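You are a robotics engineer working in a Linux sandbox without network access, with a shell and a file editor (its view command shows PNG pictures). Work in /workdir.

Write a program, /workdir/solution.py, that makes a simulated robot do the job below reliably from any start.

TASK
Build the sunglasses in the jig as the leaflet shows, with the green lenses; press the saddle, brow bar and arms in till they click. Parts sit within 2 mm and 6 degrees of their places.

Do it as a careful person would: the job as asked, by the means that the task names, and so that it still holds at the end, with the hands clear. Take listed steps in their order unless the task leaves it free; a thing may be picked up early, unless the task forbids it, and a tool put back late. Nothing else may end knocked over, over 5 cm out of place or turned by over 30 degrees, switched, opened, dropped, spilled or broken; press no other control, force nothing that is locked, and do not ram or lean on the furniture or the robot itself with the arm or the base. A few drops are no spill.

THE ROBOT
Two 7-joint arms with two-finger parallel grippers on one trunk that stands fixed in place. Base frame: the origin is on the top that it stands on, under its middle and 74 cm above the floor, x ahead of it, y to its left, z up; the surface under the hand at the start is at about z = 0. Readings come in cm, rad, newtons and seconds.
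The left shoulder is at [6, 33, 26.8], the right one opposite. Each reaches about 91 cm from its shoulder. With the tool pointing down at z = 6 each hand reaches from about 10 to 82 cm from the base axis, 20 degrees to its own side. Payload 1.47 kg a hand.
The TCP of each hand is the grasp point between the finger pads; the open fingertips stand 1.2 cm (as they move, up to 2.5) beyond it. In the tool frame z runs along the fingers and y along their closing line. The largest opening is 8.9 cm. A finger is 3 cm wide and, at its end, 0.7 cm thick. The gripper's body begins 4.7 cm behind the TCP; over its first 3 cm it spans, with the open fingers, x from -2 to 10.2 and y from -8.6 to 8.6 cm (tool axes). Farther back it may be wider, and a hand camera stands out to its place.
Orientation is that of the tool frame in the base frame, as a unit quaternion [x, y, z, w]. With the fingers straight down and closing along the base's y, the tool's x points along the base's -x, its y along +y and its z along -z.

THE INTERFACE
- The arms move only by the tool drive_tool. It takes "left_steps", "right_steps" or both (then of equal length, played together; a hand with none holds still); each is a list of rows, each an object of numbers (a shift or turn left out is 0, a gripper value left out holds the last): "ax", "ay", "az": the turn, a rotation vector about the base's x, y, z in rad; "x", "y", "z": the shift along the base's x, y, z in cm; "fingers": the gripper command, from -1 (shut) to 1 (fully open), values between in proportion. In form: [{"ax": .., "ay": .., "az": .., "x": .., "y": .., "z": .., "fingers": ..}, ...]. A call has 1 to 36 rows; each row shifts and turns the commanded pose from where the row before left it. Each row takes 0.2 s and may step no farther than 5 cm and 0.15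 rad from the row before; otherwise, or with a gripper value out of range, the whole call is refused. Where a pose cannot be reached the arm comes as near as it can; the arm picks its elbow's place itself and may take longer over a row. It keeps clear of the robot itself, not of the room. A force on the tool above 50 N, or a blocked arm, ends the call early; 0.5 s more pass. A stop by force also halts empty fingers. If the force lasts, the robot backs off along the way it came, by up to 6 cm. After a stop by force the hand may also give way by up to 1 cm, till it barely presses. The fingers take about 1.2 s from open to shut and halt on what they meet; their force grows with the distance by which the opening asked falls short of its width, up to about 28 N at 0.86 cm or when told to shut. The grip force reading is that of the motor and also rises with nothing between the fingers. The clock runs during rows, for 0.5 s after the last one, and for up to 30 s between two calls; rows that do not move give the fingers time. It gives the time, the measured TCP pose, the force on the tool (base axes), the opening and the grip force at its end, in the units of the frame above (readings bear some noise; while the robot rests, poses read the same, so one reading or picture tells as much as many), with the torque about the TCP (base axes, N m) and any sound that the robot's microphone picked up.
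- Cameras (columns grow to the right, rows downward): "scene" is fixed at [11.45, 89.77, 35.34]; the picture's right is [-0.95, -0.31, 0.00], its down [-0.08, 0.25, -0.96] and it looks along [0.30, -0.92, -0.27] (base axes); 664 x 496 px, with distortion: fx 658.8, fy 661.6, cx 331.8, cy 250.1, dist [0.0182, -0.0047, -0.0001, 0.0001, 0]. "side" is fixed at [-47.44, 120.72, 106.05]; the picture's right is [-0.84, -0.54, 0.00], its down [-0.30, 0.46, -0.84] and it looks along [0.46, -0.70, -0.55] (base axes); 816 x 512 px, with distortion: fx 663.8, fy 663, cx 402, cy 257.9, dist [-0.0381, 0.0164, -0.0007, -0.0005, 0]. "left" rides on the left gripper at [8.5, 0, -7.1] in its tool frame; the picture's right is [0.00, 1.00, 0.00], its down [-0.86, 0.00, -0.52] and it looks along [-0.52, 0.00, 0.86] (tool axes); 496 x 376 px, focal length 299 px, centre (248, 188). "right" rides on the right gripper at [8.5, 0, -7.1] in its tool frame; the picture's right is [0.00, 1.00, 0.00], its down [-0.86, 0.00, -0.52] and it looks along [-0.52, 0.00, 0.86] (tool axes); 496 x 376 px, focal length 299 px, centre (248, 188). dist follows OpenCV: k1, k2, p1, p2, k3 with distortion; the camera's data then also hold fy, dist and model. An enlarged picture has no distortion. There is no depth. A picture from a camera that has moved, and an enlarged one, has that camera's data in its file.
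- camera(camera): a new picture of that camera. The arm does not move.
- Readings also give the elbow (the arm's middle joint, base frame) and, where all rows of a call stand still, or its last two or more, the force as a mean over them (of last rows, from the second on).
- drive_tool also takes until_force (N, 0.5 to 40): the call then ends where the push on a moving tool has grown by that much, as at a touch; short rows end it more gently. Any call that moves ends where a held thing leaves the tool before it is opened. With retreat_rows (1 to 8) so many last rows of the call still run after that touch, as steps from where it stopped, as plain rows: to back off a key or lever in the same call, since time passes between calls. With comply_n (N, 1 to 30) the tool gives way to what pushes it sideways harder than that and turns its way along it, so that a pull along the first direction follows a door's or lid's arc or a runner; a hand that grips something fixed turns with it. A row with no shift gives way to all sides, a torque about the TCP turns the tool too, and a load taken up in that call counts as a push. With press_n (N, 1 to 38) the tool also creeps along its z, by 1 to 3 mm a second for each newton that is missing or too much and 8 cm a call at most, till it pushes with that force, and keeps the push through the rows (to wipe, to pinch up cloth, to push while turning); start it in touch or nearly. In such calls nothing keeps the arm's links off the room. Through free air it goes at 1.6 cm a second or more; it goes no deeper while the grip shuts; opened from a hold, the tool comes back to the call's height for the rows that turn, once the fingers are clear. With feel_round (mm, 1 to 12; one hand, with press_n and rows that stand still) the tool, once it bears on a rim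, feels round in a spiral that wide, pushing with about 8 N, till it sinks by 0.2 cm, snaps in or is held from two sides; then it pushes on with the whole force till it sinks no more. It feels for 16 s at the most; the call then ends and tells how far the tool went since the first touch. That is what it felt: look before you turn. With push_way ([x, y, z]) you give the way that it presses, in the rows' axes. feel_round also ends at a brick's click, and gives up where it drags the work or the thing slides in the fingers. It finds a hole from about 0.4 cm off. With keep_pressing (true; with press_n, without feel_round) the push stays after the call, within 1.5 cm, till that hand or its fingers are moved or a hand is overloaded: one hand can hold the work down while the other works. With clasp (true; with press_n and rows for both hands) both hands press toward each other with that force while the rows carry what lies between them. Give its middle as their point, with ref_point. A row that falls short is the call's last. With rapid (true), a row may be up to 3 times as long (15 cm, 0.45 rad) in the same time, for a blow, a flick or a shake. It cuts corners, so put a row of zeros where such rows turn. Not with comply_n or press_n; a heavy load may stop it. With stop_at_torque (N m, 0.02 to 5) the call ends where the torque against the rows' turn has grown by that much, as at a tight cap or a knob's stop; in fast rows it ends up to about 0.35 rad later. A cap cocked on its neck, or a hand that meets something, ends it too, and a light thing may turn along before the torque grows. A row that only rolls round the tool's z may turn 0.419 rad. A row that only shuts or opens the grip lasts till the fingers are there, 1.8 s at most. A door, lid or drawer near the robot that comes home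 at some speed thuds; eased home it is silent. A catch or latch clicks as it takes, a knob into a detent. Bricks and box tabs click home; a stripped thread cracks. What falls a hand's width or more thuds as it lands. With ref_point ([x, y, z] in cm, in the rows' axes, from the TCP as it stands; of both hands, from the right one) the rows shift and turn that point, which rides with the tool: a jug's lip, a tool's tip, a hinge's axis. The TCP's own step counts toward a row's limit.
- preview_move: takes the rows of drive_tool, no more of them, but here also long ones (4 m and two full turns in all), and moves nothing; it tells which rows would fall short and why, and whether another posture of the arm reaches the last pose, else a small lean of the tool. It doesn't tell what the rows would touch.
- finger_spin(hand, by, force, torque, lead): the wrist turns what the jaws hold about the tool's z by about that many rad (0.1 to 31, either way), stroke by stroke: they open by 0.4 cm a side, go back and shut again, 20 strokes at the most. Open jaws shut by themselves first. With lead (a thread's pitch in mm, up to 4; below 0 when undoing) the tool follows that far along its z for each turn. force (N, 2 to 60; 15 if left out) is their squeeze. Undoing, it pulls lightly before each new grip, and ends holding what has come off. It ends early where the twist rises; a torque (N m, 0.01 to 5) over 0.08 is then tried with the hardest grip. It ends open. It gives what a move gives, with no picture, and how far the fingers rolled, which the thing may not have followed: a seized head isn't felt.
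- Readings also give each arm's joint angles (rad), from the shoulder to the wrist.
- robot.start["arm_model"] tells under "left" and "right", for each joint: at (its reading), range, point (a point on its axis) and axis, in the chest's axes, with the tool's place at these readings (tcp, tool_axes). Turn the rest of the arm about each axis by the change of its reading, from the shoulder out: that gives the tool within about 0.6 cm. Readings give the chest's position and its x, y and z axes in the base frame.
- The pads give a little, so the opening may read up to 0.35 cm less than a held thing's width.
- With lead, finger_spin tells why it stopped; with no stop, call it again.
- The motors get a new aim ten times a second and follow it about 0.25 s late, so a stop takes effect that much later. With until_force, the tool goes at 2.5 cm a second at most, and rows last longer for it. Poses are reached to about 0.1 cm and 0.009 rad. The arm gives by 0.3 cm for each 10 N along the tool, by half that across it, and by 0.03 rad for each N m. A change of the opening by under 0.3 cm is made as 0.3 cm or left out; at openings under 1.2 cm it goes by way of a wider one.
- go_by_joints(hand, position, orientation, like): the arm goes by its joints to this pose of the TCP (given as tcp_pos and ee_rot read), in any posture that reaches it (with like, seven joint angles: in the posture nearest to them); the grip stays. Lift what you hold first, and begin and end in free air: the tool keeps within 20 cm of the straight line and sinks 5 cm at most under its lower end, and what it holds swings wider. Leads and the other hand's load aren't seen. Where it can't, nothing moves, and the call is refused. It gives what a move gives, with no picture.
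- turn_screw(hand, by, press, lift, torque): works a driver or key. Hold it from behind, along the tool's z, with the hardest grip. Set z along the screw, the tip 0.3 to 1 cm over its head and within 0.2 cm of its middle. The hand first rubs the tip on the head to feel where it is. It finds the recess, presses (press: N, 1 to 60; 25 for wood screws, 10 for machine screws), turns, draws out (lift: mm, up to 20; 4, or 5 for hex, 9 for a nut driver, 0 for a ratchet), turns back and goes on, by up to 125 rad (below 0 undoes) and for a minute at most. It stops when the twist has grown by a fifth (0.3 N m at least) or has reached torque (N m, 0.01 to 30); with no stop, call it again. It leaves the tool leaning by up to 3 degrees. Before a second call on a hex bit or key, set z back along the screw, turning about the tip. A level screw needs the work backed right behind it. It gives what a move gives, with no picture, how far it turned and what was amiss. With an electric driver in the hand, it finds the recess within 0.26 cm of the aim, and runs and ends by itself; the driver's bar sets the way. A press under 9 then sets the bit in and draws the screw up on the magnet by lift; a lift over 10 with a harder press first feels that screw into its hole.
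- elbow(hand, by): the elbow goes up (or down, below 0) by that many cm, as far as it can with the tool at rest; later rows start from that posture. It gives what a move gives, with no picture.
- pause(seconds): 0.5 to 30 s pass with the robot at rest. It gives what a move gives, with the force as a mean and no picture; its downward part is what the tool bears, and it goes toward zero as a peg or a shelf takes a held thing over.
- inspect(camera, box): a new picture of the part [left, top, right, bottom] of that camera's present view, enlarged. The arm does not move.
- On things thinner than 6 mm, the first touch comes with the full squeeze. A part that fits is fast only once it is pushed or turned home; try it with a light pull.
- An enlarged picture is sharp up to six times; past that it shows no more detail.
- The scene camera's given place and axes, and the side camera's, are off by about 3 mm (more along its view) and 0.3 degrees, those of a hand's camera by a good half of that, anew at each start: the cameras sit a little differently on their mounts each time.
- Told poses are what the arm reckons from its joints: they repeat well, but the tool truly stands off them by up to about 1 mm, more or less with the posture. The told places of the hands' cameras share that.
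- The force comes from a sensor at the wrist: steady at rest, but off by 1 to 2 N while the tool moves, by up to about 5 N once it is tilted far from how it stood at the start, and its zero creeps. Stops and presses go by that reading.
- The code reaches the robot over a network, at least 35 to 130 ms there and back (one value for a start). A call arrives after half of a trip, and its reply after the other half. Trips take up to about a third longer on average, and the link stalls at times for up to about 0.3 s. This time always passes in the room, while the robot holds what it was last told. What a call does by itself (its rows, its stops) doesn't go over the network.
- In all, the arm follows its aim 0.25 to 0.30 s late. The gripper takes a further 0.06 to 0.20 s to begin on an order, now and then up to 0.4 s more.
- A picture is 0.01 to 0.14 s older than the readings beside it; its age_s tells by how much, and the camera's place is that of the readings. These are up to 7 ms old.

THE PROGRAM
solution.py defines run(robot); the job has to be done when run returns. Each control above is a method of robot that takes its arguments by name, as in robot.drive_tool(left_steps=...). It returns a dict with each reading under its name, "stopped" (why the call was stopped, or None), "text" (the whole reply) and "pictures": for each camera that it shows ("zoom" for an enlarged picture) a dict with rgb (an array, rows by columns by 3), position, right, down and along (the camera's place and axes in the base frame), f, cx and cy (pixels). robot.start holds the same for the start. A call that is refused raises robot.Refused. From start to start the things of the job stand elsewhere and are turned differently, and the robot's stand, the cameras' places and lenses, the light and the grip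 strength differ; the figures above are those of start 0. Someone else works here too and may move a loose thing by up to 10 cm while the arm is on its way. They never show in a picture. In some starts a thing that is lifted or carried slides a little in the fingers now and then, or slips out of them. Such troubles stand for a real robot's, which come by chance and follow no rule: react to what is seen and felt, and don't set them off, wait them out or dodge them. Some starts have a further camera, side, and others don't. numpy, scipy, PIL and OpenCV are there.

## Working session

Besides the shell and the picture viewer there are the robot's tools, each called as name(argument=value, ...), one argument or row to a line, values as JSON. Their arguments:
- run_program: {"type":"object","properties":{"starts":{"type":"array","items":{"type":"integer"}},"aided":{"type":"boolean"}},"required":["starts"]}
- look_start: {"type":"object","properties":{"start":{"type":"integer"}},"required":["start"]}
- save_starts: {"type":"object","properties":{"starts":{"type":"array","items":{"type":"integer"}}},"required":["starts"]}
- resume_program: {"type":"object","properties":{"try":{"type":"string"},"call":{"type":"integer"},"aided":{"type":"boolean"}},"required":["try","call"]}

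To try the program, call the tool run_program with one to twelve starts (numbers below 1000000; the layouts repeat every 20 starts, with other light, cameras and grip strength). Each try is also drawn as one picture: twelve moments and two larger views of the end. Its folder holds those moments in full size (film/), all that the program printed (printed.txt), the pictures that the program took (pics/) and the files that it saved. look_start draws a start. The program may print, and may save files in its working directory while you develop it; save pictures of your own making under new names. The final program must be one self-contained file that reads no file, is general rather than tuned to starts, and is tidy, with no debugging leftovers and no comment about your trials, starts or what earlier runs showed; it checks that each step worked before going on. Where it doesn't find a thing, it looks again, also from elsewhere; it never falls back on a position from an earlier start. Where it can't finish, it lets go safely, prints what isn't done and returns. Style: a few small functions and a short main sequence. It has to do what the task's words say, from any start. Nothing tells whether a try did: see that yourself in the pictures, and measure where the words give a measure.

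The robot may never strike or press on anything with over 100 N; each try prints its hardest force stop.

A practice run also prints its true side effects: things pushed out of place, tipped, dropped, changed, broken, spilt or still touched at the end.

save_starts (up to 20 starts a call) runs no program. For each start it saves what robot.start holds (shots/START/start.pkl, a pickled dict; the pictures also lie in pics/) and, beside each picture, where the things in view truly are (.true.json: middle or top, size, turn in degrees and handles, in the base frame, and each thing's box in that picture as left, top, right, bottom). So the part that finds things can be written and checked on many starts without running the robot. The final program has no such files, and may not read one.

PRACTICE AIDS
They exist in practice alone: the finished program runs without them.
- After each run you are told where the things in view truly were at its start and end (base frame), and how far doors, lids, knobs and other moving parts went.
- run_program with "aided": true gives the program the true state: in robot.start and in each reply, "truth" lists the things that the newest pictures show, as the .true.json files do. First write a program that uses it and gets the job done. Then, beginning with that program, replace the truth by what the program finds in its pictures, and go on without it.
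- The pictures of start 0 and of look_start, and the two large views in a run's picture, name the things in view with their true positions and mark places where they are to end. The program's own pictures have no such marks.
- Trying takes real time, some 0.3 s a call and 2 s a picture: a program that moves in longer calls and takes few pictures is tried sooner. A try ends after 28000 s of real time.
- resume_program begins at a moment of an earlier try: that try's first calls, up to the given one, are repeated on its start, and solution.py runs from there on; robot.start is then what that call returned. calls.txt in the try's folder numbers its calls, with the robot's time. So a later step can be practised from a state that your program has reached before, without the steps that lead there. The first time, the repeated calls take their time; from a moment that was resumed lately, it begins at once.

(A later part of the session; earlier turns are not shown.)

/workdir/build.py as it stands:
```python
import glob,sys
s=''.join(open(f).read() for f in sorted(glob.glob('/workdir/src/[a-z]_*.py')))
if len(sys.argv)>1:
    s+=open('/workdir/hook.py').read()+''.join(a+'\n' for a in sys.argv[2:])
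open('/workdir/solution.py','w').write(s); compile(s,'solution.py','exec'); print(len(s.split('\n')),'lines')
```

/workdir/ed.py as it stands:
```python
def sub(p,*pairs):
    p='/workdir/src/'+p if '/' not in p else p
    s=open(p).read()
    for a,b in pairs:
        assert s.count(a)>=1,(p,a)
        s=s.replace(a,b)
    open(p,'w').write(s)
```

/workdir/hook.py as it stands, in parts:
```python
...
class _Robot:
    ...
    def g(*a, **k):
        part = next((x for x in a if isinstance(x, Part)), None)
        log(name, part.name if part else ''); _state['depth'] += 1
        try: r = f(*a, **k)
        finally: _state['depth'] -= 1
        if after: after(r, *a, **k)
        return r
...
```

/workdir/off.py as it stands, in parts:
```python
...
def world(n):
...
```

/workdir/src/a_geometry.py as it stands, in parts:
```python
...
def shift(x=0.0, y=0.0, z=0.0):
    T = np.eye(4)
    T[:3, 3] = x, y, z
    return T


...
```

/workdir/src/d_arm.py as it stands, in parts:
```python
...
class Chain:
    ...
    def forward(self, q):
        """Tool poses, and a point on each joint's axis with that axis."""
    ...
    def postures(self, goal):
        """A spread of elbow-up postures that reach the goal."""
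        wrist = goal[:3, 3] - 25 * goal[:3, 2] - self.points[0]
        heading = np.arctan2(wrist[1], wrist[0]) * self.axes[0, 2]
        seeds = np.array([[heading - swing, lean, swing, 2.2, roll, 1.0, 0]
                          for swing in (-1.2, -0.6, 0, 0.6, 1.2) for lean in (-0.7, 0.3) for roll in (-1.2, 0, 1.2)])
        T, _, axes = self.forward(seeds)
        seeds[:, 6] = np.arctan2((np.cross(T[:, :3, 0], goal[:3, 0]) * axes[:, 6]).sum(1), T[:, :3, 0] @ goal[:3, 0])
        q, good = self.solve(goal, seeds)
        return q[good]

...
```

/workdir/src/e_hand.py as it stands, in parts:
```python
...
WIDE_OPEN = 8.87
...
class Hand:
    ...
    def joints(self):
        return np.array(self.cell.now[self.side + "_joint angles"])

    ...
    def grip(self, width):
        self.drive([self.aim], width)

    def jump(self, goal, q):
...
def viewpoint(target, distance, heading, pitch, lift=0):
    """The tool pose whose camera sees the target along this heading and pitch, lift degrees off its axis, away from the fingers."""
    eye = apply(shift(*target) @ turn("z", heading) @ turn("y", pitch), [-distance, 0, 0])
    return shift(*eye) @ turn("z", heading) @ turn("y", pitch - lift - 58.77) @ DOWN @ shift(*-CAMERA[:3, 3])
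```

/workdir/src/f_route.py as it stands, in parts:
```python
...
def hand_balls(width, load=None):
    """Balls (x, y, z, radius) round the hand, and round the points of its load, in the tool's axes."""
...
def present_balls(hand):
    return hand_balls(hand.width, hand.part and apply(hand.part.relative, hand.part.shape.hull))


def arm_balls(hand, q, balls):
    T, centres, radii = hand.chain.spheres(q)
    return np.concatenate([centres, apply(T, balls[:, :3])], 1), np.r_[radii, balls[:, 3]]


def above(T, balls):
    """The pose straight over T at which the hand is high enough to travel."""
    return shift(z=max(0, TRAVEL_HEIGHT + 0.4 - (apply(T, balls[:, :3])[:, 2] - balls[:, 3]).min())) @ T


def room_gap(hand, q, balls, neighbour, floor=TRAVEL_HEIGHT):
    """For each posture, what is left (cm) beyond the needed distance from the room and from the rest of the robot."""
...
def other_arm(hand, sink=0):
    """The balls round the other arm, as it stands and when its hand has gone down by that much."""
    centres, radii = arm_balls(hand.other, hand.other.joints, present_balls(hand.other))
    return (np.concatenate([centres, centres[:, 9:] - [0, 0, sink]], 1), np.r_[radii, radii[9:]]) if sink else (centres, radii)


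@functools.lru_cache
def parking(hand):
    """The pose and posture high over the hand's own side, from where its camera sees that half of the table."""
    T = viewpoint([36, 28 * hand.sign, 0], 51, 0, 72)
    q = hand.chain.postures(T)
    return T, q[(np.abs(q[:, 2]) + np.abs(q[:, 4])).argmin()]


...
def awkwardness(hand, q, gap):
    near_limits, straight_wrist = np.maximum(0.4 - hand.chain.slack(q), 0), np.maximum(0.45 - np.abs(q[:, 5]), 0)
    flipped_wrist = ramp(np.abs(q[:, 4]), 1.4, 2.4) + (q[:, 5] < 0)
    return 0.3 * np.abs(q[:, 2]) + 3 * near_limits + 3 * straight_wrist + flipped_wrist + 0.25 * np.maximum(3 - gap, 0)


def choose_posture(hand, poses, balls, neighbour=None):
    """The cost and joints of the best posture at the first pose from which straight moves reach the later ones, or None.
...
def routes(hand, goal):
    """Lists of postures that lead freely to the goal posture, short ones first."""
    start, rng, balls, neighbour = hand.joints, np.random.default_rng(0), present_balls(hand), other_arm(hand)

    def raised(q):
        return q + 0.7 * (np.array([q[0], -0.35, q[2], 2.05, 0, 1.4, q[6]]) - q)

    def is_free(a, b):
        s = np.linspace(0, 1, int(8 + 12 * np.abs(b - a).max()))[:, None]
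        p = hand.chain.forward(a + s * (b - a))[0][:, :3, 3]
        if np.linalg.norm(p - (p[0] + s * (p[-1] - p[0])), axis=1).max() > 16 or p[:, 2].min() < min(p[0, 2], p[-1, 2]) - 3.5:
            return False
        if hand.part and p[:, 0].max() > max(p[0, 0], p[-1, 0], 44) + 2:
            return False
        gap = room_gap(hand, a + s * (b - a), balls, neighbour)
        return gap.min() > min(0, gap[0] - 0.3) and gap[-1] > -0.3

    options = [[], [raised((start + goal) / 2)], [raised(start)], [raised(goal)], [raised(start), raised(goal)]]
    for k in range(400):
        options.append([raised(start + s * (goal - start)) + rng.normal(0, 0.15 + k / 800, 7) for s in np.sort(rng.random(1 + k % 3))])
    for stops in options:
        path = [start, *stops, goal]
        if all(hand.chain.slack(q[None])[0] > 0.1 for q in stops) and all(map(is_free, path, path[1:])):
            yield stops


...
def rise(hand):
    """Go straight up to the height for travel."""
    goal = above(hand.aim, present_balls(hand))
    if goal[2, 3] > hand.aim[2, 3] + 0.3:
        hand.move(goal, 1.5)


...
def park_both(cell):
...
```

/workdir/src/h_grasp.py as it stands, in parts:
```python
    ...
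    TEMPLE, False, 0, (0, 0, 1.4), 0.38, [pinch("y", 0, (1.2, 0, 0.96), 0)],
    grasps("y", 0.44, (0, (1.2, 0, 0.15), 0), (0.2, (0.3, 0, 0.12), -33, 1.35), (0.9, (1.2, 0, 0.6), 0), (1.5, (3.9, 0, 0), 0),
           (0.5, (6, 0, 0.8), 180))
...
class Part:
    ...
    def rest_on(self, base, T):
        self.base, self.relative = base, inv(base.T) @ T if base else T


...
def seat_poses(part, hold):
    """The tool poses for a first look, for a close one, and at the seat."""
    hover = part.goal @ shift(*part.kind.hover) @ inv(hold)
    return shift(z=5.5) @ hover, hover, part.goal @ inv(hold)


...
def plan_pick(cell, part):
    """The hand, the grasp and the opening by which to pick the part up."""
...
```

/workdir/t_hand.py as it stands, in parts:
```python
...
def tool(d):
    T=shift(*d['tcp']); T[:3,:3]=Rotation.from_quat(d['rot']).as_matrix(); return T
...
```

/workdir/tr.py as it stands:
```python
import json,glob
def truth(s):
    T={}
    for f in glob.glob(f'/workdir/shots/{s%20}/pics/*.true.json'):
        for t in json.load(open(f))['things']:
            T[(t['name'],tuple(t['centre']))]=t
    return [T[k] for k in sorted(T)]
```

```bash
cd /workdir && python - <<'EOF'
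from ed import sub
sub('f_route.py',
('''@functools.lru_cache
def parking(hand):''','''def parking(hand):'''),
('''    T = viewpoint([36, 28 * hand.sign, 0], 51, 0, 72)
    q = hand.chain.postures(T)
''','''    return lookout(hand.chain, 3 * (max(hand.cell.right_wall + 32, -30) // 3) + 29 * (1 + hand.sign))


@functools.lru_cache
def lookout(chain, y):
    T = viewpoint([36, y, 0], 51, 0, 72)
    q = chain.postures(T)
'''))
sub('d_arm.py',('''[heading - swing, lean, swing, 2.2, roll, 1.0, 0]
                          for swing in (-1.2, -0.6, 0, 0.6, 1.2) for lean in (-0.7, 0.3) for roll in (-1.2, 0, 1.2)])''',
'''[heading - swing, lean, swing, 2.2, roll, 1.0 if abs(roll) < 2 else -0.7, 0]
                          for swing in (-1.2, -0.6, 0, 0.6, 1.2) for lean in (-0.7, 0.3) for roll in (-2.5, -1.2, 0, 1.2, 2.5)])'''))
sub('h_grasp.py',('(1.5, (3.9, 0, 0), 0)','(2.5, (3.9, 0, 0), 0)'),('(0.9, (1.2, 0, 0.6), 0)','(0.5, (1.2, 0, 0.6), 0)'))
EOF
cat > pl.sh <<'EOF'
export OMP_NUM_THREADS=1 OPENBLAS_NUM_THREADS=1
(python t_plan.py 0 1 2 3 4 5 6 7 8 9 > v/p1.txt 2>&1 & python t_plan.py 10 11 12 13 14 15 16 17 18 19 > v/p2.txt 2>&1; wait); cat v/p1.txt v/p2.txt | sed 's/ o1.4//g; s/ t0//g; s/ t40 M//g; s/ obs 180(0)//g; s/ obs 264(90)//g;s/ [0-2]s//g'
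EOF
bash pl.sh
```

```text
0 front: l g1 j6 | lens: r g6 t20 j8 | lens: r g0 j9 | saddle: l g1 t17 obs 96(90) j14 | bar: l g1 j11 | arm: r g5 j9 | arm: r g4 j9
1 front: l g0 j6 | lens: r g0 j7 | lens: r g0 j8 | saddle: l g0 t17 obs 96(90) j12 | bar: l g0 j11 | arm: r g5 j15 | arm: r g4 j11
2 front: l g1 j6 | lens: r g6 t20 j8 | lens: r g0 j8 | saddle: l g1 t17 obs 96(90) j15 | bar: l g0 j11 | arm: r g5 j14 | arm: r g5 j12
Traceback (most recent call last):
  File "/workdir/t_plan.py", line 30, in <module>
    c=world(n); park_both(c)
                ~~~~~~~~~^^^
  File "/workdir/src/f_route.py", line 175, in park_both
    park(hand)
    ~~~~^^^^^^
  File "/workdir/src/f_route.py", line 164, in park
    travel(hand, goal, q=q)
    ~~~~~~^^^^^^^^^^^^^^^^^
  File "/workdir/src/f_route.py", line 150, in travel
    raise Trouble(f"the {hand.side} arm found no way")
off.Trouble: the right arm found no way
10 front: l g1 j6 | lens: r g0 j8 | lens: r g0 j8 | saddle: l g1 t17 obs 96(90) j13 | bar: l g0 j11 | arm: r g5 j15 | arm: r g4 j11
11 front: l g0 j6 | lens: r g1 j7 | lens: r g0 j8 | saddle: l g1 t18 obs 96(90) j14 | bar: l g0 j11 | arm: r g5 j15 | arm: r g5 j9
12 front: l g38 t2 HO g0 M j10 14s | lens: r g6 t20 j9 | lens: r g0 j9 | saddle: l g1 t18 obs 96(90) j13 | bar: l g1 j11 | arm: r g5 j9 | arm: r g5 j9
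13 front: l g0 j6 | lens: r g6 t20 j7 | lens: r g0 j9 | saddle: l g1 t17 obs 96(90) j13 | bar: l g1 j11 | arm: r g5 j15 | arm: r g4 j12
14 front: l g0 j6 | lens: r g0 j7 | lens: r g0 j8 | saddle: l g0 t17 obs 96(90) j12 | bar: l g0 j11 | arm: r g5 j9 | arm: r g5 j9
15 front: l g0 j6 | lens: r g1 j7 | lens: r g0 j6 | saddle: l g12 HO g6 M j12 5s | bar: l g0 j11 | arm: r g5 j8 | arm: r g5 j8
16 front: l g1 !!!!!!the left arm found no way j5 3s | lens: l g1 j10 | lens: r g1 j8 | saddle: l g25 t9 HO g1 M obs 60(90) t15 M j15 8s | bar: l g1 j9 | arm: r g5 !!!!!!the right arm found no way j5 | arm: r g5 obs 252(90) j13
17 front: l g28 t45 obs 108(90) j7 4s | lens: r g6 t20 j7 | lens: r g0 j9 | saddle: l g0 t17 obs 96(90) j12 | bar: l g0 obs 180(179) j11 | arm: r g5 j9 | arm: r g4 j9
18 front: l g1 !!!!!!the left arm found no way j6 6s | lens: l g1 j10 | lens: r g1 j8 | saddle: l g0 t17 obs 96(90) j13 | bar: l g1 j9 | arm: r g5 obs 252(90) j12 | arm: r g5 obs 252(90) j13
19 front: l g0 j6 | lens: r g1 j7 | lens: r g0 j8 | saddle: l g1 t13 obs 96(90) j14 | bar: l g0 obs 180(179) j11 | arm: r g5 j9 | arm: r g5 j9
```

```bash
cd /workdir && cat > t_p2.py <<'EOF'
from off import *
c=world(3); h=c.hands[1]; b=present_balls(h)
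C,r=arm_balls(h,h.joints,b); print(h.joints,(C[0,:,1]-r-c.right_wall)[:14])
for x in 36,40,44:
  for y in -12,-18,-24:
    T=viewpoint([x,y,0],51,0,72); q=h.chain.postures(T); g=room_gap(h,q,b,None); a=awkwardness(h,q,g); i=np.where(g>0,a,a+10).argmin(); print(x,y,q[i],g[i].round(1),a[i].round(2))
for n in range(20):
    c=world(n); h=c.hands[1]; print(n,c.right_wall,room_gap(h,h.joints[None],present_balls(h),None).round(1),end='; ')
EOF
python t_p2.py
```

```text
[ 0.85 -0.3  -0.2   2.13 -0.06  1.3  -2.46] [14.12 11.01  6.24  3.96  1.06  7.06 16.67 20.81 21.84 24.81 28.6  33.06 33.87 33.37]
36 -12 [ 0.06 -0.48  0.42  1.94  0.3   1.86 -2.67] 2.9 0.2
36 -18 [-0.04 -0.58  0.35  2.01  0.26  1.9  -2.85] 3.1 0.68
36 -24 [-0.7  -0.81  0.55  2.04  0.35  2.04  2.93] 7.9 0.98
40 -12 [ 0.07 -0.36  0.41  1.85  0.24  1.82 -2.67] 3.0 0.17
40 -18 [-0.08 -0.46  0.38  1.93  0.23  1.87 -2.86] 3.5 0.72
40 -24 [-0.81 -0.72  0.65  1.96  0.37  2.    2.93] 6.8 1.02
44 -12 [-0.04 -0.24  0.49  1.75  0.21  1.81 -2.69] 3.8 0.25
44 -18 [-0.19 -0.35  0.46  1.83  0.21  1.84 -2.87] 4.1 0.79
44 -24 [-0.92 -0.61  0.77  1.86  0.37  1.96  2.96] 6.9 1.13
0 -59.0 [9.7]; 1 -59.0 [1.5]; 2 -59.0 [11.2]; 3 -49.0 [-1.4]; 4 -64.0 [2.7]; 5 -54.0 [1.3]; 6 -49.0 [2.]; 7 -64.0 [0.7]; 8 -59.0 [-0.3]; 9 -59.0 [0.1]; 10 -59.0 [8.7]; 11 -59.0 [0.1]; 12 -59.0 [-2.1]; 13 -59.0 [3.1]; 14 -59.0 [1.9]; 15 -54.0 [2.6]; 16 -59.0 [2.2]; 17 -59.0 [2.5]; 18 -59.0 [9.8]; 19 -59.0 [2.5]; 
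```

```bash
cd /workdir && python - <<'EOF'
from ed import sub
sub('f_route.py',
('''    return lookout(hand.chain, 3 * (max(hand.cell.right_wall + 32, -30) // 3) + 29 * (1 + hand.sign))


@functools.lru_cache
def lookout(chain, y):
    T = viewpoint([36, y, 0], 51, 0, 72)
    q = chain.postures(T)
    return T, q[(np.abs(q[:, 2]) + np.abs(q[:, 4])).argmin()]''','''    return lookout(hand, 30 if hand.side == "left" else -18 if hand.cell.right_wall > -57 else -25)


@functools.lru_cache
def lookout(hand, y):
    T = viewpoint([37, y, 0], 51, 15 * hand.sign, 72)
    q = hand.chain.postures(T)
    return T, q[awkwardness(hand, q, 3 * room_gap(hand, q, hand_balls(WIDE_OPEN), None) - 3).argmin()]'''))
EOF
cat > t_p2.py <<'EOF'
from off import *
import off
for n in 3,0:
    c=world(n); print([parking(h)[1] for h in c.hands])
c=world(16); park_both(c); p=c.front; h,g,op=plan_pick(c,p); tool=p.T@g.T; b=hand_balls(op); h.grip(op)
ready=tool@shift(z=-2); q=choose_posture(h,[above(ready,b),ready,tool],b)[1]; print(q,h.joints,room_gap(h,q[None],b,other_arm(h)))
t=time.time(); print(next(routes(h,q),None),time.time()-t)
h.jump(above(ready,b),q); p.rest_on(h,p.T); rise(h); print(h.joints); q=choose_posture(h,seat_poses(p,p.relative),present_balls(h))[1]; print(q,next(routes(h,q),None))
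s=np.linspace(0,1,9)[:,None]; Q=h.joints+s*(q-h.joints); print(np.c_[h.chain.forward(Q)[0][:,:3,3],room_gap(h,Q,present_balls(h),other_arm(h))])
EOF
python t_p2.py
```

```text
[array([ 0.56, -0.65, -0.26,  2.08, -0.02,  1.89, -2.52]), array([-0.07, -0.55,  0.39,  1.99,  0.33,  1.86, -2.57])]
[array([ 0.56, -0.65, -0.26,  2.08, -0.02,  1.89, -2.52]), array([ 0.31, -0.58, -0.  ,  2.06,  0.13,  1.86, -2.55])]
[-1.   -0.52  0.82  2.77 -2.62 -0.82 -2.08] [ 0.56 -0.65 -0.26  2.08 -0.02  1.89 -2.52] [3.51]
[array([-0.33, -0.53,  0.16,  1.97, -0.09,  1.1 , -2.27]), array([-0.72, -0.16,  0.81,  2.32, -0.97,  0.91, -2.07])] 0.021533966064453125
[-0.95 -0.68  0.68  2.66 -2.68 -1.09 -2.08]
[ 1.17 -0.33  0.    2.53  0.    0.95 -0.4 ] None
[[22.86 30.96 17.75  3.51]
 [32.29 22.86 18.98  9.  ]
 [38.95 14.86 23.61  6.34]
 [42.81  8.97 28.86  6.02]
 [44.42  5.5  31.95  6.66]
 [43.72  3.47 31.36  6.07]
 [39.82  1.86 27.4   6.61]
 [31.83  0.6  21.99  9.94]
 [19.92  0.5  17.77  4.2 ]]
```

```bash
cd /workdir && python - <<'EOF'
from ed import sub
sub('f_route.py',
('''    def raised(q):
        return q + 0.7 * (np.array([q[0], -0.35, q[2], 2.05, 0, 1.4, q[6]]) - q)
''','''    def between(share, lift):
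        q = start + share * (goal - start)
        return q + lift * (np.array([q[0], -0.5, q[2], 2.2, 0, 1.4, q[6]]) - q)
'''),
('''    options = [[], [raised((start + goal) / 2)], [raised(start)], [raised(goal)], [raised(start), raised(goal)]]
    for k in range(400):
        options.append([raised(start + s * (goal - start)) + rng.normal(0, 0.15 + k / 800, 7) for s in np.sort(rng.random(1 + k % 3))])
''','''    options = [[]] + [[between(share, lift) for share in shares] for shares in ([0.5], [0.3, 0.7], [0, 1]) for lift in (0, 0.3, 0.7)]
    for k in range(600):
        options.append([between(share, 0.8 * rng.random()) + rng.normal(0, 0.1 + k / 1200, 7) for share in np.sort(rng.random(1 + k % 3))])
'''))
EOF
bash pl.sh
```

```text
0 front: l g1 j7 3s | lens: r g6 t20 j10 | lens: r g0 j10 | saddle: l g1 t17 obs 96(90) j18 | bar: l g1 j13 | arm: r g5 j9 | arm: r g4 j10
1 front: l g0 j7 | lens: r g0 j9 | lens: r g0 j10 | saddle: l g0 t17 obs 96(90) j17 | bar: l g0 j13 | arm: r g5 j11 | arm: r g4 j12
2 front: l g1 j6 | lens: r g6 t20 j10 | lens: r g0 j10 | saddle: l g1 t17 obs 96(90) j18 | bar: l g0 j13 | arm: r g5 j11 | arm: r g5 j11
3 front: l g0 t1 j5 | lens: r g0 j10 | lens: l g1 j9 | saddle: l g5 t42 obs 84(90) j13 | bar: l g0 j10 | arm: r g5 j9 | arm: r g2 t33 j10 4s
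4 front: l g1 j7 3s | lens: r g6 t20 j10 | lens: r g0 obs 180(179) j10 | saddle: l g0 t17 obs 96(90) j15 | bar: l g1 j15 | arm: r g5 j10 | arm: r g5 j10
5 front: l g0 j9 5s | lens: r g6 t20 j9 | lens: r g1 j10 | saddle: l g1 t17 obs 96(90) j18 | bar: l g1 j14 | arm: r g5 j11 | arm: r g5 j12 3s
6 front: l g1 t1 j5 | lens: r g0 obs 180(179) j10 | lens: r g6 t20 j11 4s | saddle: l g11 t13 HO none !!!!!!the nose saddle could not be gripped in a way that suits its seat j10 3s | bar: l g0 j10 | arm: r g5 j10 | arm: r g3 t33 j11 4s
7 front: l g1 j9 6s | lens: r g6 t20 j10 | lens: r g1 j10 | saddle: l g1 t18 obs 96(90) j16 | bar: l g1 j15 | arm: r g4 j10 | arm: r g5 j10
8 front: l g0 t1 j7 | lens: r g6 t20 j9 | lens: r g0 j10 | saddle: l g0 t14 obs 96(90) j17 | bar: l g0 j13 | arm: r g5 j11 | arm: r g5 j12
9 front: l g7 t25 j7 4s | lens: r g6 t20 j11 | lens: r g1 j10 | saddle: l g0 t17 obs 96(90) j17 | bar: l g1 j13 | arm: r g5 j11 | arm: r g5 j11
10 front: l g1 j7 | lens: r g0 j10 | lens: r g0 j10 | saddle: l g1 t17 obs 96(90) j17 | bar: l g0 j13 | arm: r g5 j11 | arm: r g4 j12
11 front: l g0 j7 | lens: r g1 j8 | lens: r g0 j10 | saddle: l g1 t18 obs 96(90) j18 3s | bar: l g0 j13 | arm: r g5 j11 | arm: r g5 j10
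12 front: l g38 t2 HO g0 M j11 15s | lens: r g6 t20 j10 | lens: r g0 j10 | saddle: l g1 t18 obs 96(90) j17 | bar: l g1 j13 | arm: r g5 j9 | arm: r g5 j10
13 front: l g0 j7 | lens: r g6 t20 j9 | lens: r g0 j10 | saddle: l g1 t17 obs 96(90) j17 | bar: l g1 j13 | arm: r g5 j11 | arm: r g4 j12
14 front: l g0 j7 3s | lens: r g0 j9 | lens: r g0 j10 | saddle: l g0 t17 obs 96(90) j17 | bar: l g0 j13 | arm: r g5 j9 | arm: r g5 j10
15 front: l g0 j7 | lens: r g1 j9 | lens: r g0 j10 | saddle: l g12 HO g6 M j14 5s | bar: l g0 j15 | arm: r g5 j10 | arm: r g5 j9
16 front: l g1 j7 4s | lens: l g1 j12 | lens: r g1 j9 | saddle: l g25 t9 HO g1 M obs 60(90) t15 M j16 9s | bar: l g1 j10 | arm: r g5 obs 252(90) j10 | arm: r g5 obs 252(90) j11
17 front: l g28 t45 obs 108(90) j8 4s | lens: r g6 t20 j8 | lens: r g0 j10 | saddle: l g0 t17 obs 96(90) j17 | bar: l g0 obs 180(179) j13 | arm: r g5 j9 | arm: r g4 j10
18 front: l g1 j8 7s | lens: l g1 j13 | lens: r g1 j9 | saddle: l g0 t17 obs 96(90) j18 | bar: l g1 j10 | arm: r g5 obs 252(90) j10 | arm: r g5 obs 252(90) j11
19 front: l g0 j7 | lens: r g1 j9 | lens: r g0 j10 | saddle: l g1 t13 obs 96(90) j18 | bar: l g0 obs 180(179) j13 | arm: r g5 j9 | arm: r g5 j10
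```

```bash
cd /workdir && cat > two.txt <<'EOF'
_p=persist
def persist(cell,step,*a,tries=6): return _p(cell,step,*a,tries=min(tries,2))
EOF
python build.py dev "$(cat two.txt)"
```

```text
1614 lines
```

run_program(
  starts=[0],
)

```text
start 0: the program ran to its end; ended at 545 s after 330 calls; force stops 1, the hardest at 50 N; side effects: none; picture: runs/027_start0/film.png
truly, at the start (base frame, cm): frame front middle [29.3, 35.3, 3.1], turned -106.0 degrees; green lens middle [24.2, -20.4, 3.4], turned -88.0 degrees; green lens middle [35.8, -20.0, 3.4], turned -88.0 degrees; nose saddle middle [39.6, 21.0, 1.5], turned -125.0 degrees; brow bar middle [36.5, 33.2, 2.9], turned -106.0 degrees; temple arm middle [33.2, -30.3, 3.2], turned -88.0 degrees; temple arm middle [33.4, -36.5, 3.2], turned -88.0 degrees; yellow lens middle [41.6, -19.9, 3.4], turned -88.0 degrees; yellow lens middle [30.0, -20.2, 3.4], turned -88.0 degrees; frame jig middle [35.9, 0.5, 2.9], turned -90.0 degrees; left sunglasses parts board middle [36.0, 33.4, 2.1], turned -106.0 degrees; sunglasses leaflet middle [62.9, 0.5, 13.3], turned -90.0 degrees; right sunglasses parts board middle [33.3, -28.3, 2.1], turned -88.0 degrees
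truly, at the end (base frame, cm): frame front middle [27.9, 24.9, 2.1], turned -1.0 degrees; green lens middle [24.5, 24.5, 1.5], turned 179.0 degrees; green lens middle [31.3, 24.3, 1.5], turned -1.0 degrees; nose saddle middle [27.9, 24.3, 1.8], turned -1.0 degrees; brow bar middle [27.8, 22.7, 1.6], turned -1.0 degrees; temple arm middle [33.1, -30.2, 3.2], turned -88.0 degrees; temple arm middle [38.4, -2.6, 1.6], turned -74.0 degrees; yellow lens middle [30.0, -20.1, 3.4], turned -88.0 degrees; yellow lens middle [41.6, -19.8, 3.4], turned -88.0 degrees; right sunglasses parts board middle [33.2, -28.2, 2.1], turned -88.0 degrees; left sunglasses parts board middle [36.0, 33.4, 2.1], turned -106.0 degrees
0.02  0.01]
  408/ 442 #255   let_go temple arm
  411/ 444 #257  press_home temple arm
  432/ 461 #266   >> drive_tool {} stopped in row 2 (left hand): the force on the tool passed its limit at 50 N (the readings are from after the stop); cp is now the measured one [31.93 -6.73  8.12] [-1.4  0.5  4.4]
  433/ 461 #266  !!!!! TROUBLE the temple arm did not click
Trouble: the temple arm did not click
  433/ 461 #266  survey 
  439/ 466 #271   jig [ 35.71   0.8  -89.34] L [  36.02   33.37 -105.62] R [ 33.25 -28.18 -88.24] leaf [54.  1. -2.] -59.0 74.0
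  439/ 466 #271  ===== temple arm state 271
  439/ 466 #271  locate temple arm
  448/ 474 #275   seen d036_arm [0.0, 0.75] (array([34.5 , -6.3 ,  2.71]), 'low 1.38', array([  -0.09,    5.1 ,   -3.04, -159.54,   82.16,    2.62]))
  448/ 474 #275  plan_pick temple arm
  448/ 475 #275    right grasp 9 w0.44 open 1.14 tilt 1
  458/ 481 #279  coverage 0.88 d037_ready
  461/ 482 #280  close_on temple arm
  462/ 483 #281    width 0.44
  465/ 486 #283  carry temple arm
  465/ 486 #283   hand_over temple arm
  465/ 486 #283    plan_hand_over temple arm
  465/ 487 #283      ('grasp 3 w0.44', array([34.99, -5.97, 17.58]), array([-0.  ,  0.96, -0.28]), array([-0.  , -0.96, -0.28]))
  476/ 501 #289    meas d038_arm [0.71] moved [ 0.07  0.03 -0.05  0.44 -0.13 -0.24] vs seat [  4.39   3.39  17.24 -80.19  81.78  60.2 ] jig [ 0.04 -0.01 -0.06 -0.06]
  479/ 505 #292    meas d039_arm [0.72] moved [-0.03 -0.02 -0.04 -0.12 -0.43  0.18] vs seat [  4.4    3.34  17.27 -80.06  81.5   60.87] jig [ 0.01 -0.02 -0.02 -0.03]
  483/ 509 #293    close_on temple arm
  484/ 510 #294      width 0.44
  503/ 528 #302   observer right [-90.  90.] 96 tilt 40
  503/ 531 #304   meas d040_arm [0.76] moved [-0.07 -0.04  0.1  -0.58  0.1   0.46] vs seat [-0.01 -0.    7.03 -0.35  0.06  0.48] jig [-0.05 -0.04  0.04  0.07]
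  503/ 531 #304  insert temple arm
  507/ 537 #308   meas d041_arm [0.74] moved [-0.01  0.02  0.03  0.2  -0.05 -0.01] vs seat [ 0.06  0.05  1.41 -0.17  0.19  0.02] jig [-0.01  0.01  0.02  0.03]
  513/ 542 #313   settle 4 [-0.01 -0.01 -0.03]
  515/ 546 #316   meas d042_arm [0.69] moved [ 0.01  0.01 -0.01  0.43  0.05 -0.  ] vs seat [ 0.   -0.01 -0.11  0.33 -0.35  0.1 ] jig [-0.01 -0.02  0.    0.04]
  515/ 546 #316   let_go temple arm
  520/ 549 #319  press_home temple arm
  541/ 566 #328  !!!!! TROUBLE the temple arm did not click
Trouble: the temple arm did not click
Not done: temple arm, temple arm
  545/ 568 #330  END [1, 1, 1, 1, 1, 0, 0]
```

```bash
cd /workdir && sed -n 12,200p runs/027_start0/printed.txt | cut -c1-215 | grep -v -E "plan_pick|close_on|let_go|carry|insert|locate" | head -90
```

```text
   68/  49 #36   seen d002_saddle [0.0, 0.81] (array([39.69, 21.01,  1.52]), 'low 1.21', '')
   68/  49 #36  ===== frame front state 36
   73/  53 #40   seen d003_front [0.55] (array([29.37, 35.3 ,  3.17]), 'low 1.27', array([-0.04,  0.02,  0.02,  0.32, -0.07,  0.04]))
   73/  56 #40    left grasp 1 w0.69 open 2.09 tilt 0
   83/  61 #44  coverage 0.62 d004_ready
   87/  64 #46    width 0.68
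   99/  88 #52   observer right [-180.    0.] 180 tilt 40
   99/  91 #54   meas d005_front [0.6] moved [-0.01 -0.   -0.03 -0.11 -0.1   0.05] vs seat [-0.11  0.1   6.42  0.08 -0.05  0.12] jig [ 0.04 -0.05  0.03 -0.02]
  104/ 100 #58   meas d006_front [0.58] moved [ 0.    0.02 -0.02  0.47 -0.05  0.06] vs seat [ 0.07  0.06  1.    0.54 -0.08  0.25] jig [ 0.   -0.01  0.02 -0.07]
  110/ 109 #63   settle 4 [-0.03  0.04 -0.11]
  110/ 112 #64   >> drive_tool {'until_force': 3} stopped in row 4 (left hand): FORCE; cp now lies on the row's line, as far along as the tool got [30.    0.49  6.45] [ 0.  -0.1 -0.1]
  111/ 148 #65   >> drive_tool {'press_n': 10, 'feel_round': 2} the left tool went since the first touch: [-0.31, 0.25, -0.19] [29.71  0.74  6.18] [-4.9  0.6  5.7]
  129/ 152 #67   meas d007_front [0.43, 0.44] moved [0.03 0.07 0.07 0.12 0.68 0.28] vs seat [-0.02  0.02 -0.04  0.12  0.04  0.  ] jig [-0.18 -0.21  0.    0.37]
  135/ 161 #72  meas d008_front [0.59] moved [-0.04 -0.02  0.    0.39  0.1  -0.04] vs seat [-0.03  0.05 -0.03  0.5   0.1  -0.1 ] jig [-0.04 -0.05 -0.01  0.05]
  135/ 161 #72  ===== green lens state 72
  148/ 169 #80   seen d009_lens [0.73] (array([ 35.8 , -19.99,   3.39]), 'low 1.49', array([-0.03, -0.02, -0.01,  0.17, -0.26,  0.22]))
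  148/ 170 #80    right grasp 0 w0.22 open 1.62 tilt 0
  156/ 174 #84  coverage 0.78 d010_ready
  159/ 176 #86    width 0.2
  172/ 190 #92   observer left [  0. 180.] 180 tilt 40
  172/ 191 #94   meas d011_lens [0.53] moved [-0.01  0.01 -0.01  1.25  0.27 -0.76] vs seat [ 0.05  0.18  9.19  1.38  0.2  -0.8 ] jig [-0.01 -0.03  0.01 -0.09]
  176/ 197 #98   meas d012_lens [0.55] moved [ 0.12 -0.06 -0.06 -1.7  -0.58  0.23] vs seat [ 0.1  -0.05  3.72 -1.63 -0.6   0.31] jig [-0.   -0.02  0.02  0.1 ]
  177/ 198 #99   settle 0 [-0.01  0.03  0.01]
  177/ 201 #100   >> drive_tool {'until_force': 3} stopped in row 11 (right hand): FORCE; cp now lies on the row's line, as far along as the tool got [29.72 -2.59  7.97] [-0.7  0.2  0.4]
  180/ 206 #101   >> drive_tool {'press_n': 10, 'feel_round': 2} the right tool went since the first touch: [-0.03, -0.14, -1.2] | stopped in row 3 (right hand): it sank and bears again, or is held from two sides; c
  183/ 208 #103   meas d013_lens [0.58] moved [-0.08 -0.    0.07 -0.63  0.85  0.1 ] vs seat [-0.05 -0.07 -0.02 -1.02  0.7  -0.09] jig [ 0.   -0.02 -0.01  0.06]
  187/ 212 #108  meas d014_lens [0.75] moved [ 0.02  0.01  0.01 -0.35 -0.48  0.64] vs seat [-0.03 -0.06 -0.01 -1.32  0.25  0.5 ] jig [-0.   -0.   -0.01  0.02]
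  187/ 212 #108  ===== green lens state 108
  198/ 220 #115   seen d015_lens [0.63] (array([ 24.18, -20.38,   3.42]), 'low 1.52', array([-0.  , -0.08,  0.02, -1.01,  0.16, -0.3 ]))
  198/ 221 #115    right grasp 1 w0.22 open 1.62 tilt 1
  206/ 226 #119  coverage 0.32 d016_ready
  209/ 229 #121    width 0.2
  222/ 243 #127   observer left [  1. 181.] 180 tilt 40
  222/ 245 #129   meas d017_lens [0.51] moved [-0.05  0.07  0.05  0.45 -0.01 -0.5 ] vs seat [-0.03  0.04  9.26  0.5  -0.19 -0.65] jig [ 0.03  0.02  0.   -0.06]
  226/ 250 #133   meas d018_lens [0.48, 0.0] moved [ 0.05 -0.03  0.02 -0.42 -0.54  0.32] vs seat [ 0.02  0.01  3.71 -0.59 -0.49  0.14] jig [ 0.01 -0.   -0.05  0.04]
  228/ 253 #135   settle 1 [ 0.    0.01 -0.03]
  228/ 258 #136   >> drive_tool {'until_force': 3} stopped in row 13 (right hand): FORCE; cp now lies on the row's line, as far along as the tool got [29.69  4.22  6.89] [-1.   0.7  1.1]
  231/ 260 #138   meas d019_lens [0.59] moved [-0.02  0.03 -0.07  0.3  -0.06  0.01] vs seat [ 0.02  0.05  0.1   0.55  0.18 -0.37] jig [-0.03 -0.01  0.04 -0.03]
  236/ 265 #143  meas d020_lens [0.75] moved [-0.   -0.03 -0.12  0.13 -0.34  0.35] vs seat [ 0.02  0.01 -0.02  0.61 -0.18 -0.01] jig [0.   0.01 0.   0.01]
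  236/ 265 #143  ===== nose saddle state 143
  248/ 272 #151   seen d021_saddle [0.82] (array([39.7 , 21.04,  1.54]), 'low 1.23', array([-0.03,  0.02,  0.02, -0.18,  0.  ,  0.13]))
  248/ 273 #151    left grasp 1 w1.02 open 2.42 tilt 17
  256/ 278 #155  coverage 1.00 d022_ready
  261/ 281 #157    width 1.04
  275/ 294 #164   observer right [-90.  90.] 96 tilt 40
  275/ 295 #166   meas d023_saddle [0.63] moved [ 0.01 -0.03  0.07 -0.71 -0.54  1.  ] vs seat [ 0.03  0.69  6.62 -0.84 -0.82  0.73] jig [-0.02  0.01 -0.01 -0.09]
  278/ 299 #170   meas d024_saddle [0.67] moved [-0.04 -0.04 -0.03  0.72 -0.57 -0.35] vs seat [ 0.01  0.67  1.04  0.68 -0.64 -0.13] jig [-0.01  0.    0.07 -0.07]
  280/ 301 #171   settle 0 [-0.03 -0.04  0.03]
  280/ 303 #172   >> drive_tool {'until_force': 3} stopped in row 4 (left hand): FORCE; cp now lies on the row's line, as far along as the tool got [32.24  0.75  6.8 ] [ 1.2 -0.1  2.9]
  282/ 304 #174   meas d025_saddle [0.71] moved [-0.01 -0.01  0.03 -0.71  0.32 -0.19] vs seat [-0.03  0.02  0.11 -0.78  0.22 -0.14] jig [ 0.    0.03  0.05 -0.15]
  286/ 308 #177  press_home nose saddle
  304/ 329 #187   >> drive_tool {'press_n': 25} heard: snap [29.87  0.72  7.99] [-7.2  8.2 26.2]
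  307/ 330 #188  ===== brow bar state 188
  312/ 335 #192   seen d026_bar [0.69] (array([36.54, 33.27,  2.87]), 'low 1.96', array([-0.05, -0.02,  0.02, -0.43,  0.05,  0.15]))
  312/ 335 #192    left grasp 0 w0.70 open 2.10 tilt 0
  320/ 339 #196  coverage 0.82 d027_ready
  323/ 341 #198    width 0.68
  335/ 353 #204   observer right [  0. 180.] 180 tilt 40
  335/ 355 #206   meas d028_bar [0.69] moved [-0.    0.01  0.03  2.18 -0.08  0.32] vs seat [-0.15 -0.03  6.79  2.14 -0.27  0.07] jig [ 0.02 -0.03 -0.1   0.27]
  339/ 361 #210   meas d029_bar [0.67] moved [ 0.02  0.02  0.06  0.09  0.03 -0.09] vs seat [-0.01  0.03  1.29  0.23 -0.11 -0.06] jig [ 0.   -0.   -0.01  0.09]
  341/ 363 #211   settle 0 [ 0.03  0.03 -0.01]
  341/ 366 #212   >> drive_tool {'until_force': 3} stopped in row 5 (left hand): FORCE; cp now lies on the row's line, as far along as the tool got [29.78  0.65  8.22] [ 0.  -0.3  1. ]
  343/ 368 #214   meas d030_bar [0.65] moved [ 0.01 -0.02 -0.03 -0.52  0.01  0.03] vs seat [ 0.    0.02  0.17 -0.02 -0.06 -0.03] jig [-0.01 -0.01 -0.02  0.02]
  348/ 374 #217  press_home brow bar
  358/ 384 #224   >> drive_tool {'press_n': 12} heard: snap [29.71  0.66  9.02] [-3.8  4.8 12.8]
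  361/ 386 #225  ===== temple arm state 225
  368/ 403 #227   >> drive_tool {} heard: thud [28.22 27.78 39.67] [-0.1 -0.4  0. ]
  377/ 408 #231   seen d031_arm [0.61] (array([ 33.32, -36.44,   3.17]), 'low 1.78', array([-0.17,  0.06, -0.01,  1.34, -0.2 , -0.26]))
  377/ 409 #231    right grasp 5 w0.44 open 1.84 tilt 1
  383/ 412 #235  coverage 0.84 d032_ready
  387/ 416 #237    width 0.44
  397/ 426 #242   observer left [-90.  90.] 264 tilt 40
  397/ 428 #244   meas d033_arm [0.8] moved [0.11 0.03 0.05 2.39 0.44 0.14] vs seat [0.21 0.08 6.83 2.44 0.5  0.51] jig [-0.    0.   -0.03 -0.04]
  401/ 433 #248   meas d034_arm [0.78] moved [-0.05 -0.02  0.01 -2.27 -0.04  0.  ] vs seat [-0.15  0.01  1.45 -2.3   0.02  0.01] jig [-0.02 -0.04  0.02 -0.02]
  406/ 438 #252   settle 3 [-0.03 -0.04  0.01]
  408/ 442 #255   meas d035_arm [0.75] moved [ 0.02  0.03  0.01 -0.76 -0.02 -0.07] vs seat [ 0.03  0.05 -0.11 -0.73 -0.34 -0.06] jig [-0.01 -0.    0.02  0.01]
  411/ 444 #257  press_home temple arm
  432/ 461 #266   >> drive_tool {} stopped in row 2 (left hand): the force on the tool passed its limit at 50 N (the readings are from after the stop); cp is now the measured one [31.93 -6.73  8.12] [-1.4  0.5  4.4]
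  433/ 461 #266  !!!!! TROUBLE the temple arm did not click
Trouble: the temple arm did not click
  433/ 461 #266  survey 
  439/ 466 #271   jig [ 35.71   0.8  -89.34] L [  36.02   33.37 -105.62] R [ 33.25 -28.18 -88.24] leaf [54.  1. -2.] -59.0 74.0
  439/ 466 #271  ===== temple arm state 271
  448/ 474 #275   seen d036_arm [0.0, 0.75] (array([34.5 , -6.3 ,  2.71]), 'low 1.38', array([  -0.09,    5.1 ,   -3.04, -159.54,   82.16,    2.62]))
  448/ 475 #275    right grasp 9 w0.44 open 1.14 tilt 1
  458/ 481 #279  coverage 0.88 d037_ready
  462/ 483 #281    width 0.44
  465/ 486 #283   hand_over temple arm
  465/ 486 #283    plan_hand_over temple arm
  465/ 487 #283      ('grasp 3 w0.44', array([34.99, -5.97, 17.58]), array([-0.  ,  0.96, -0.28]), array([-0.  , -0.96, -0.28]))
```

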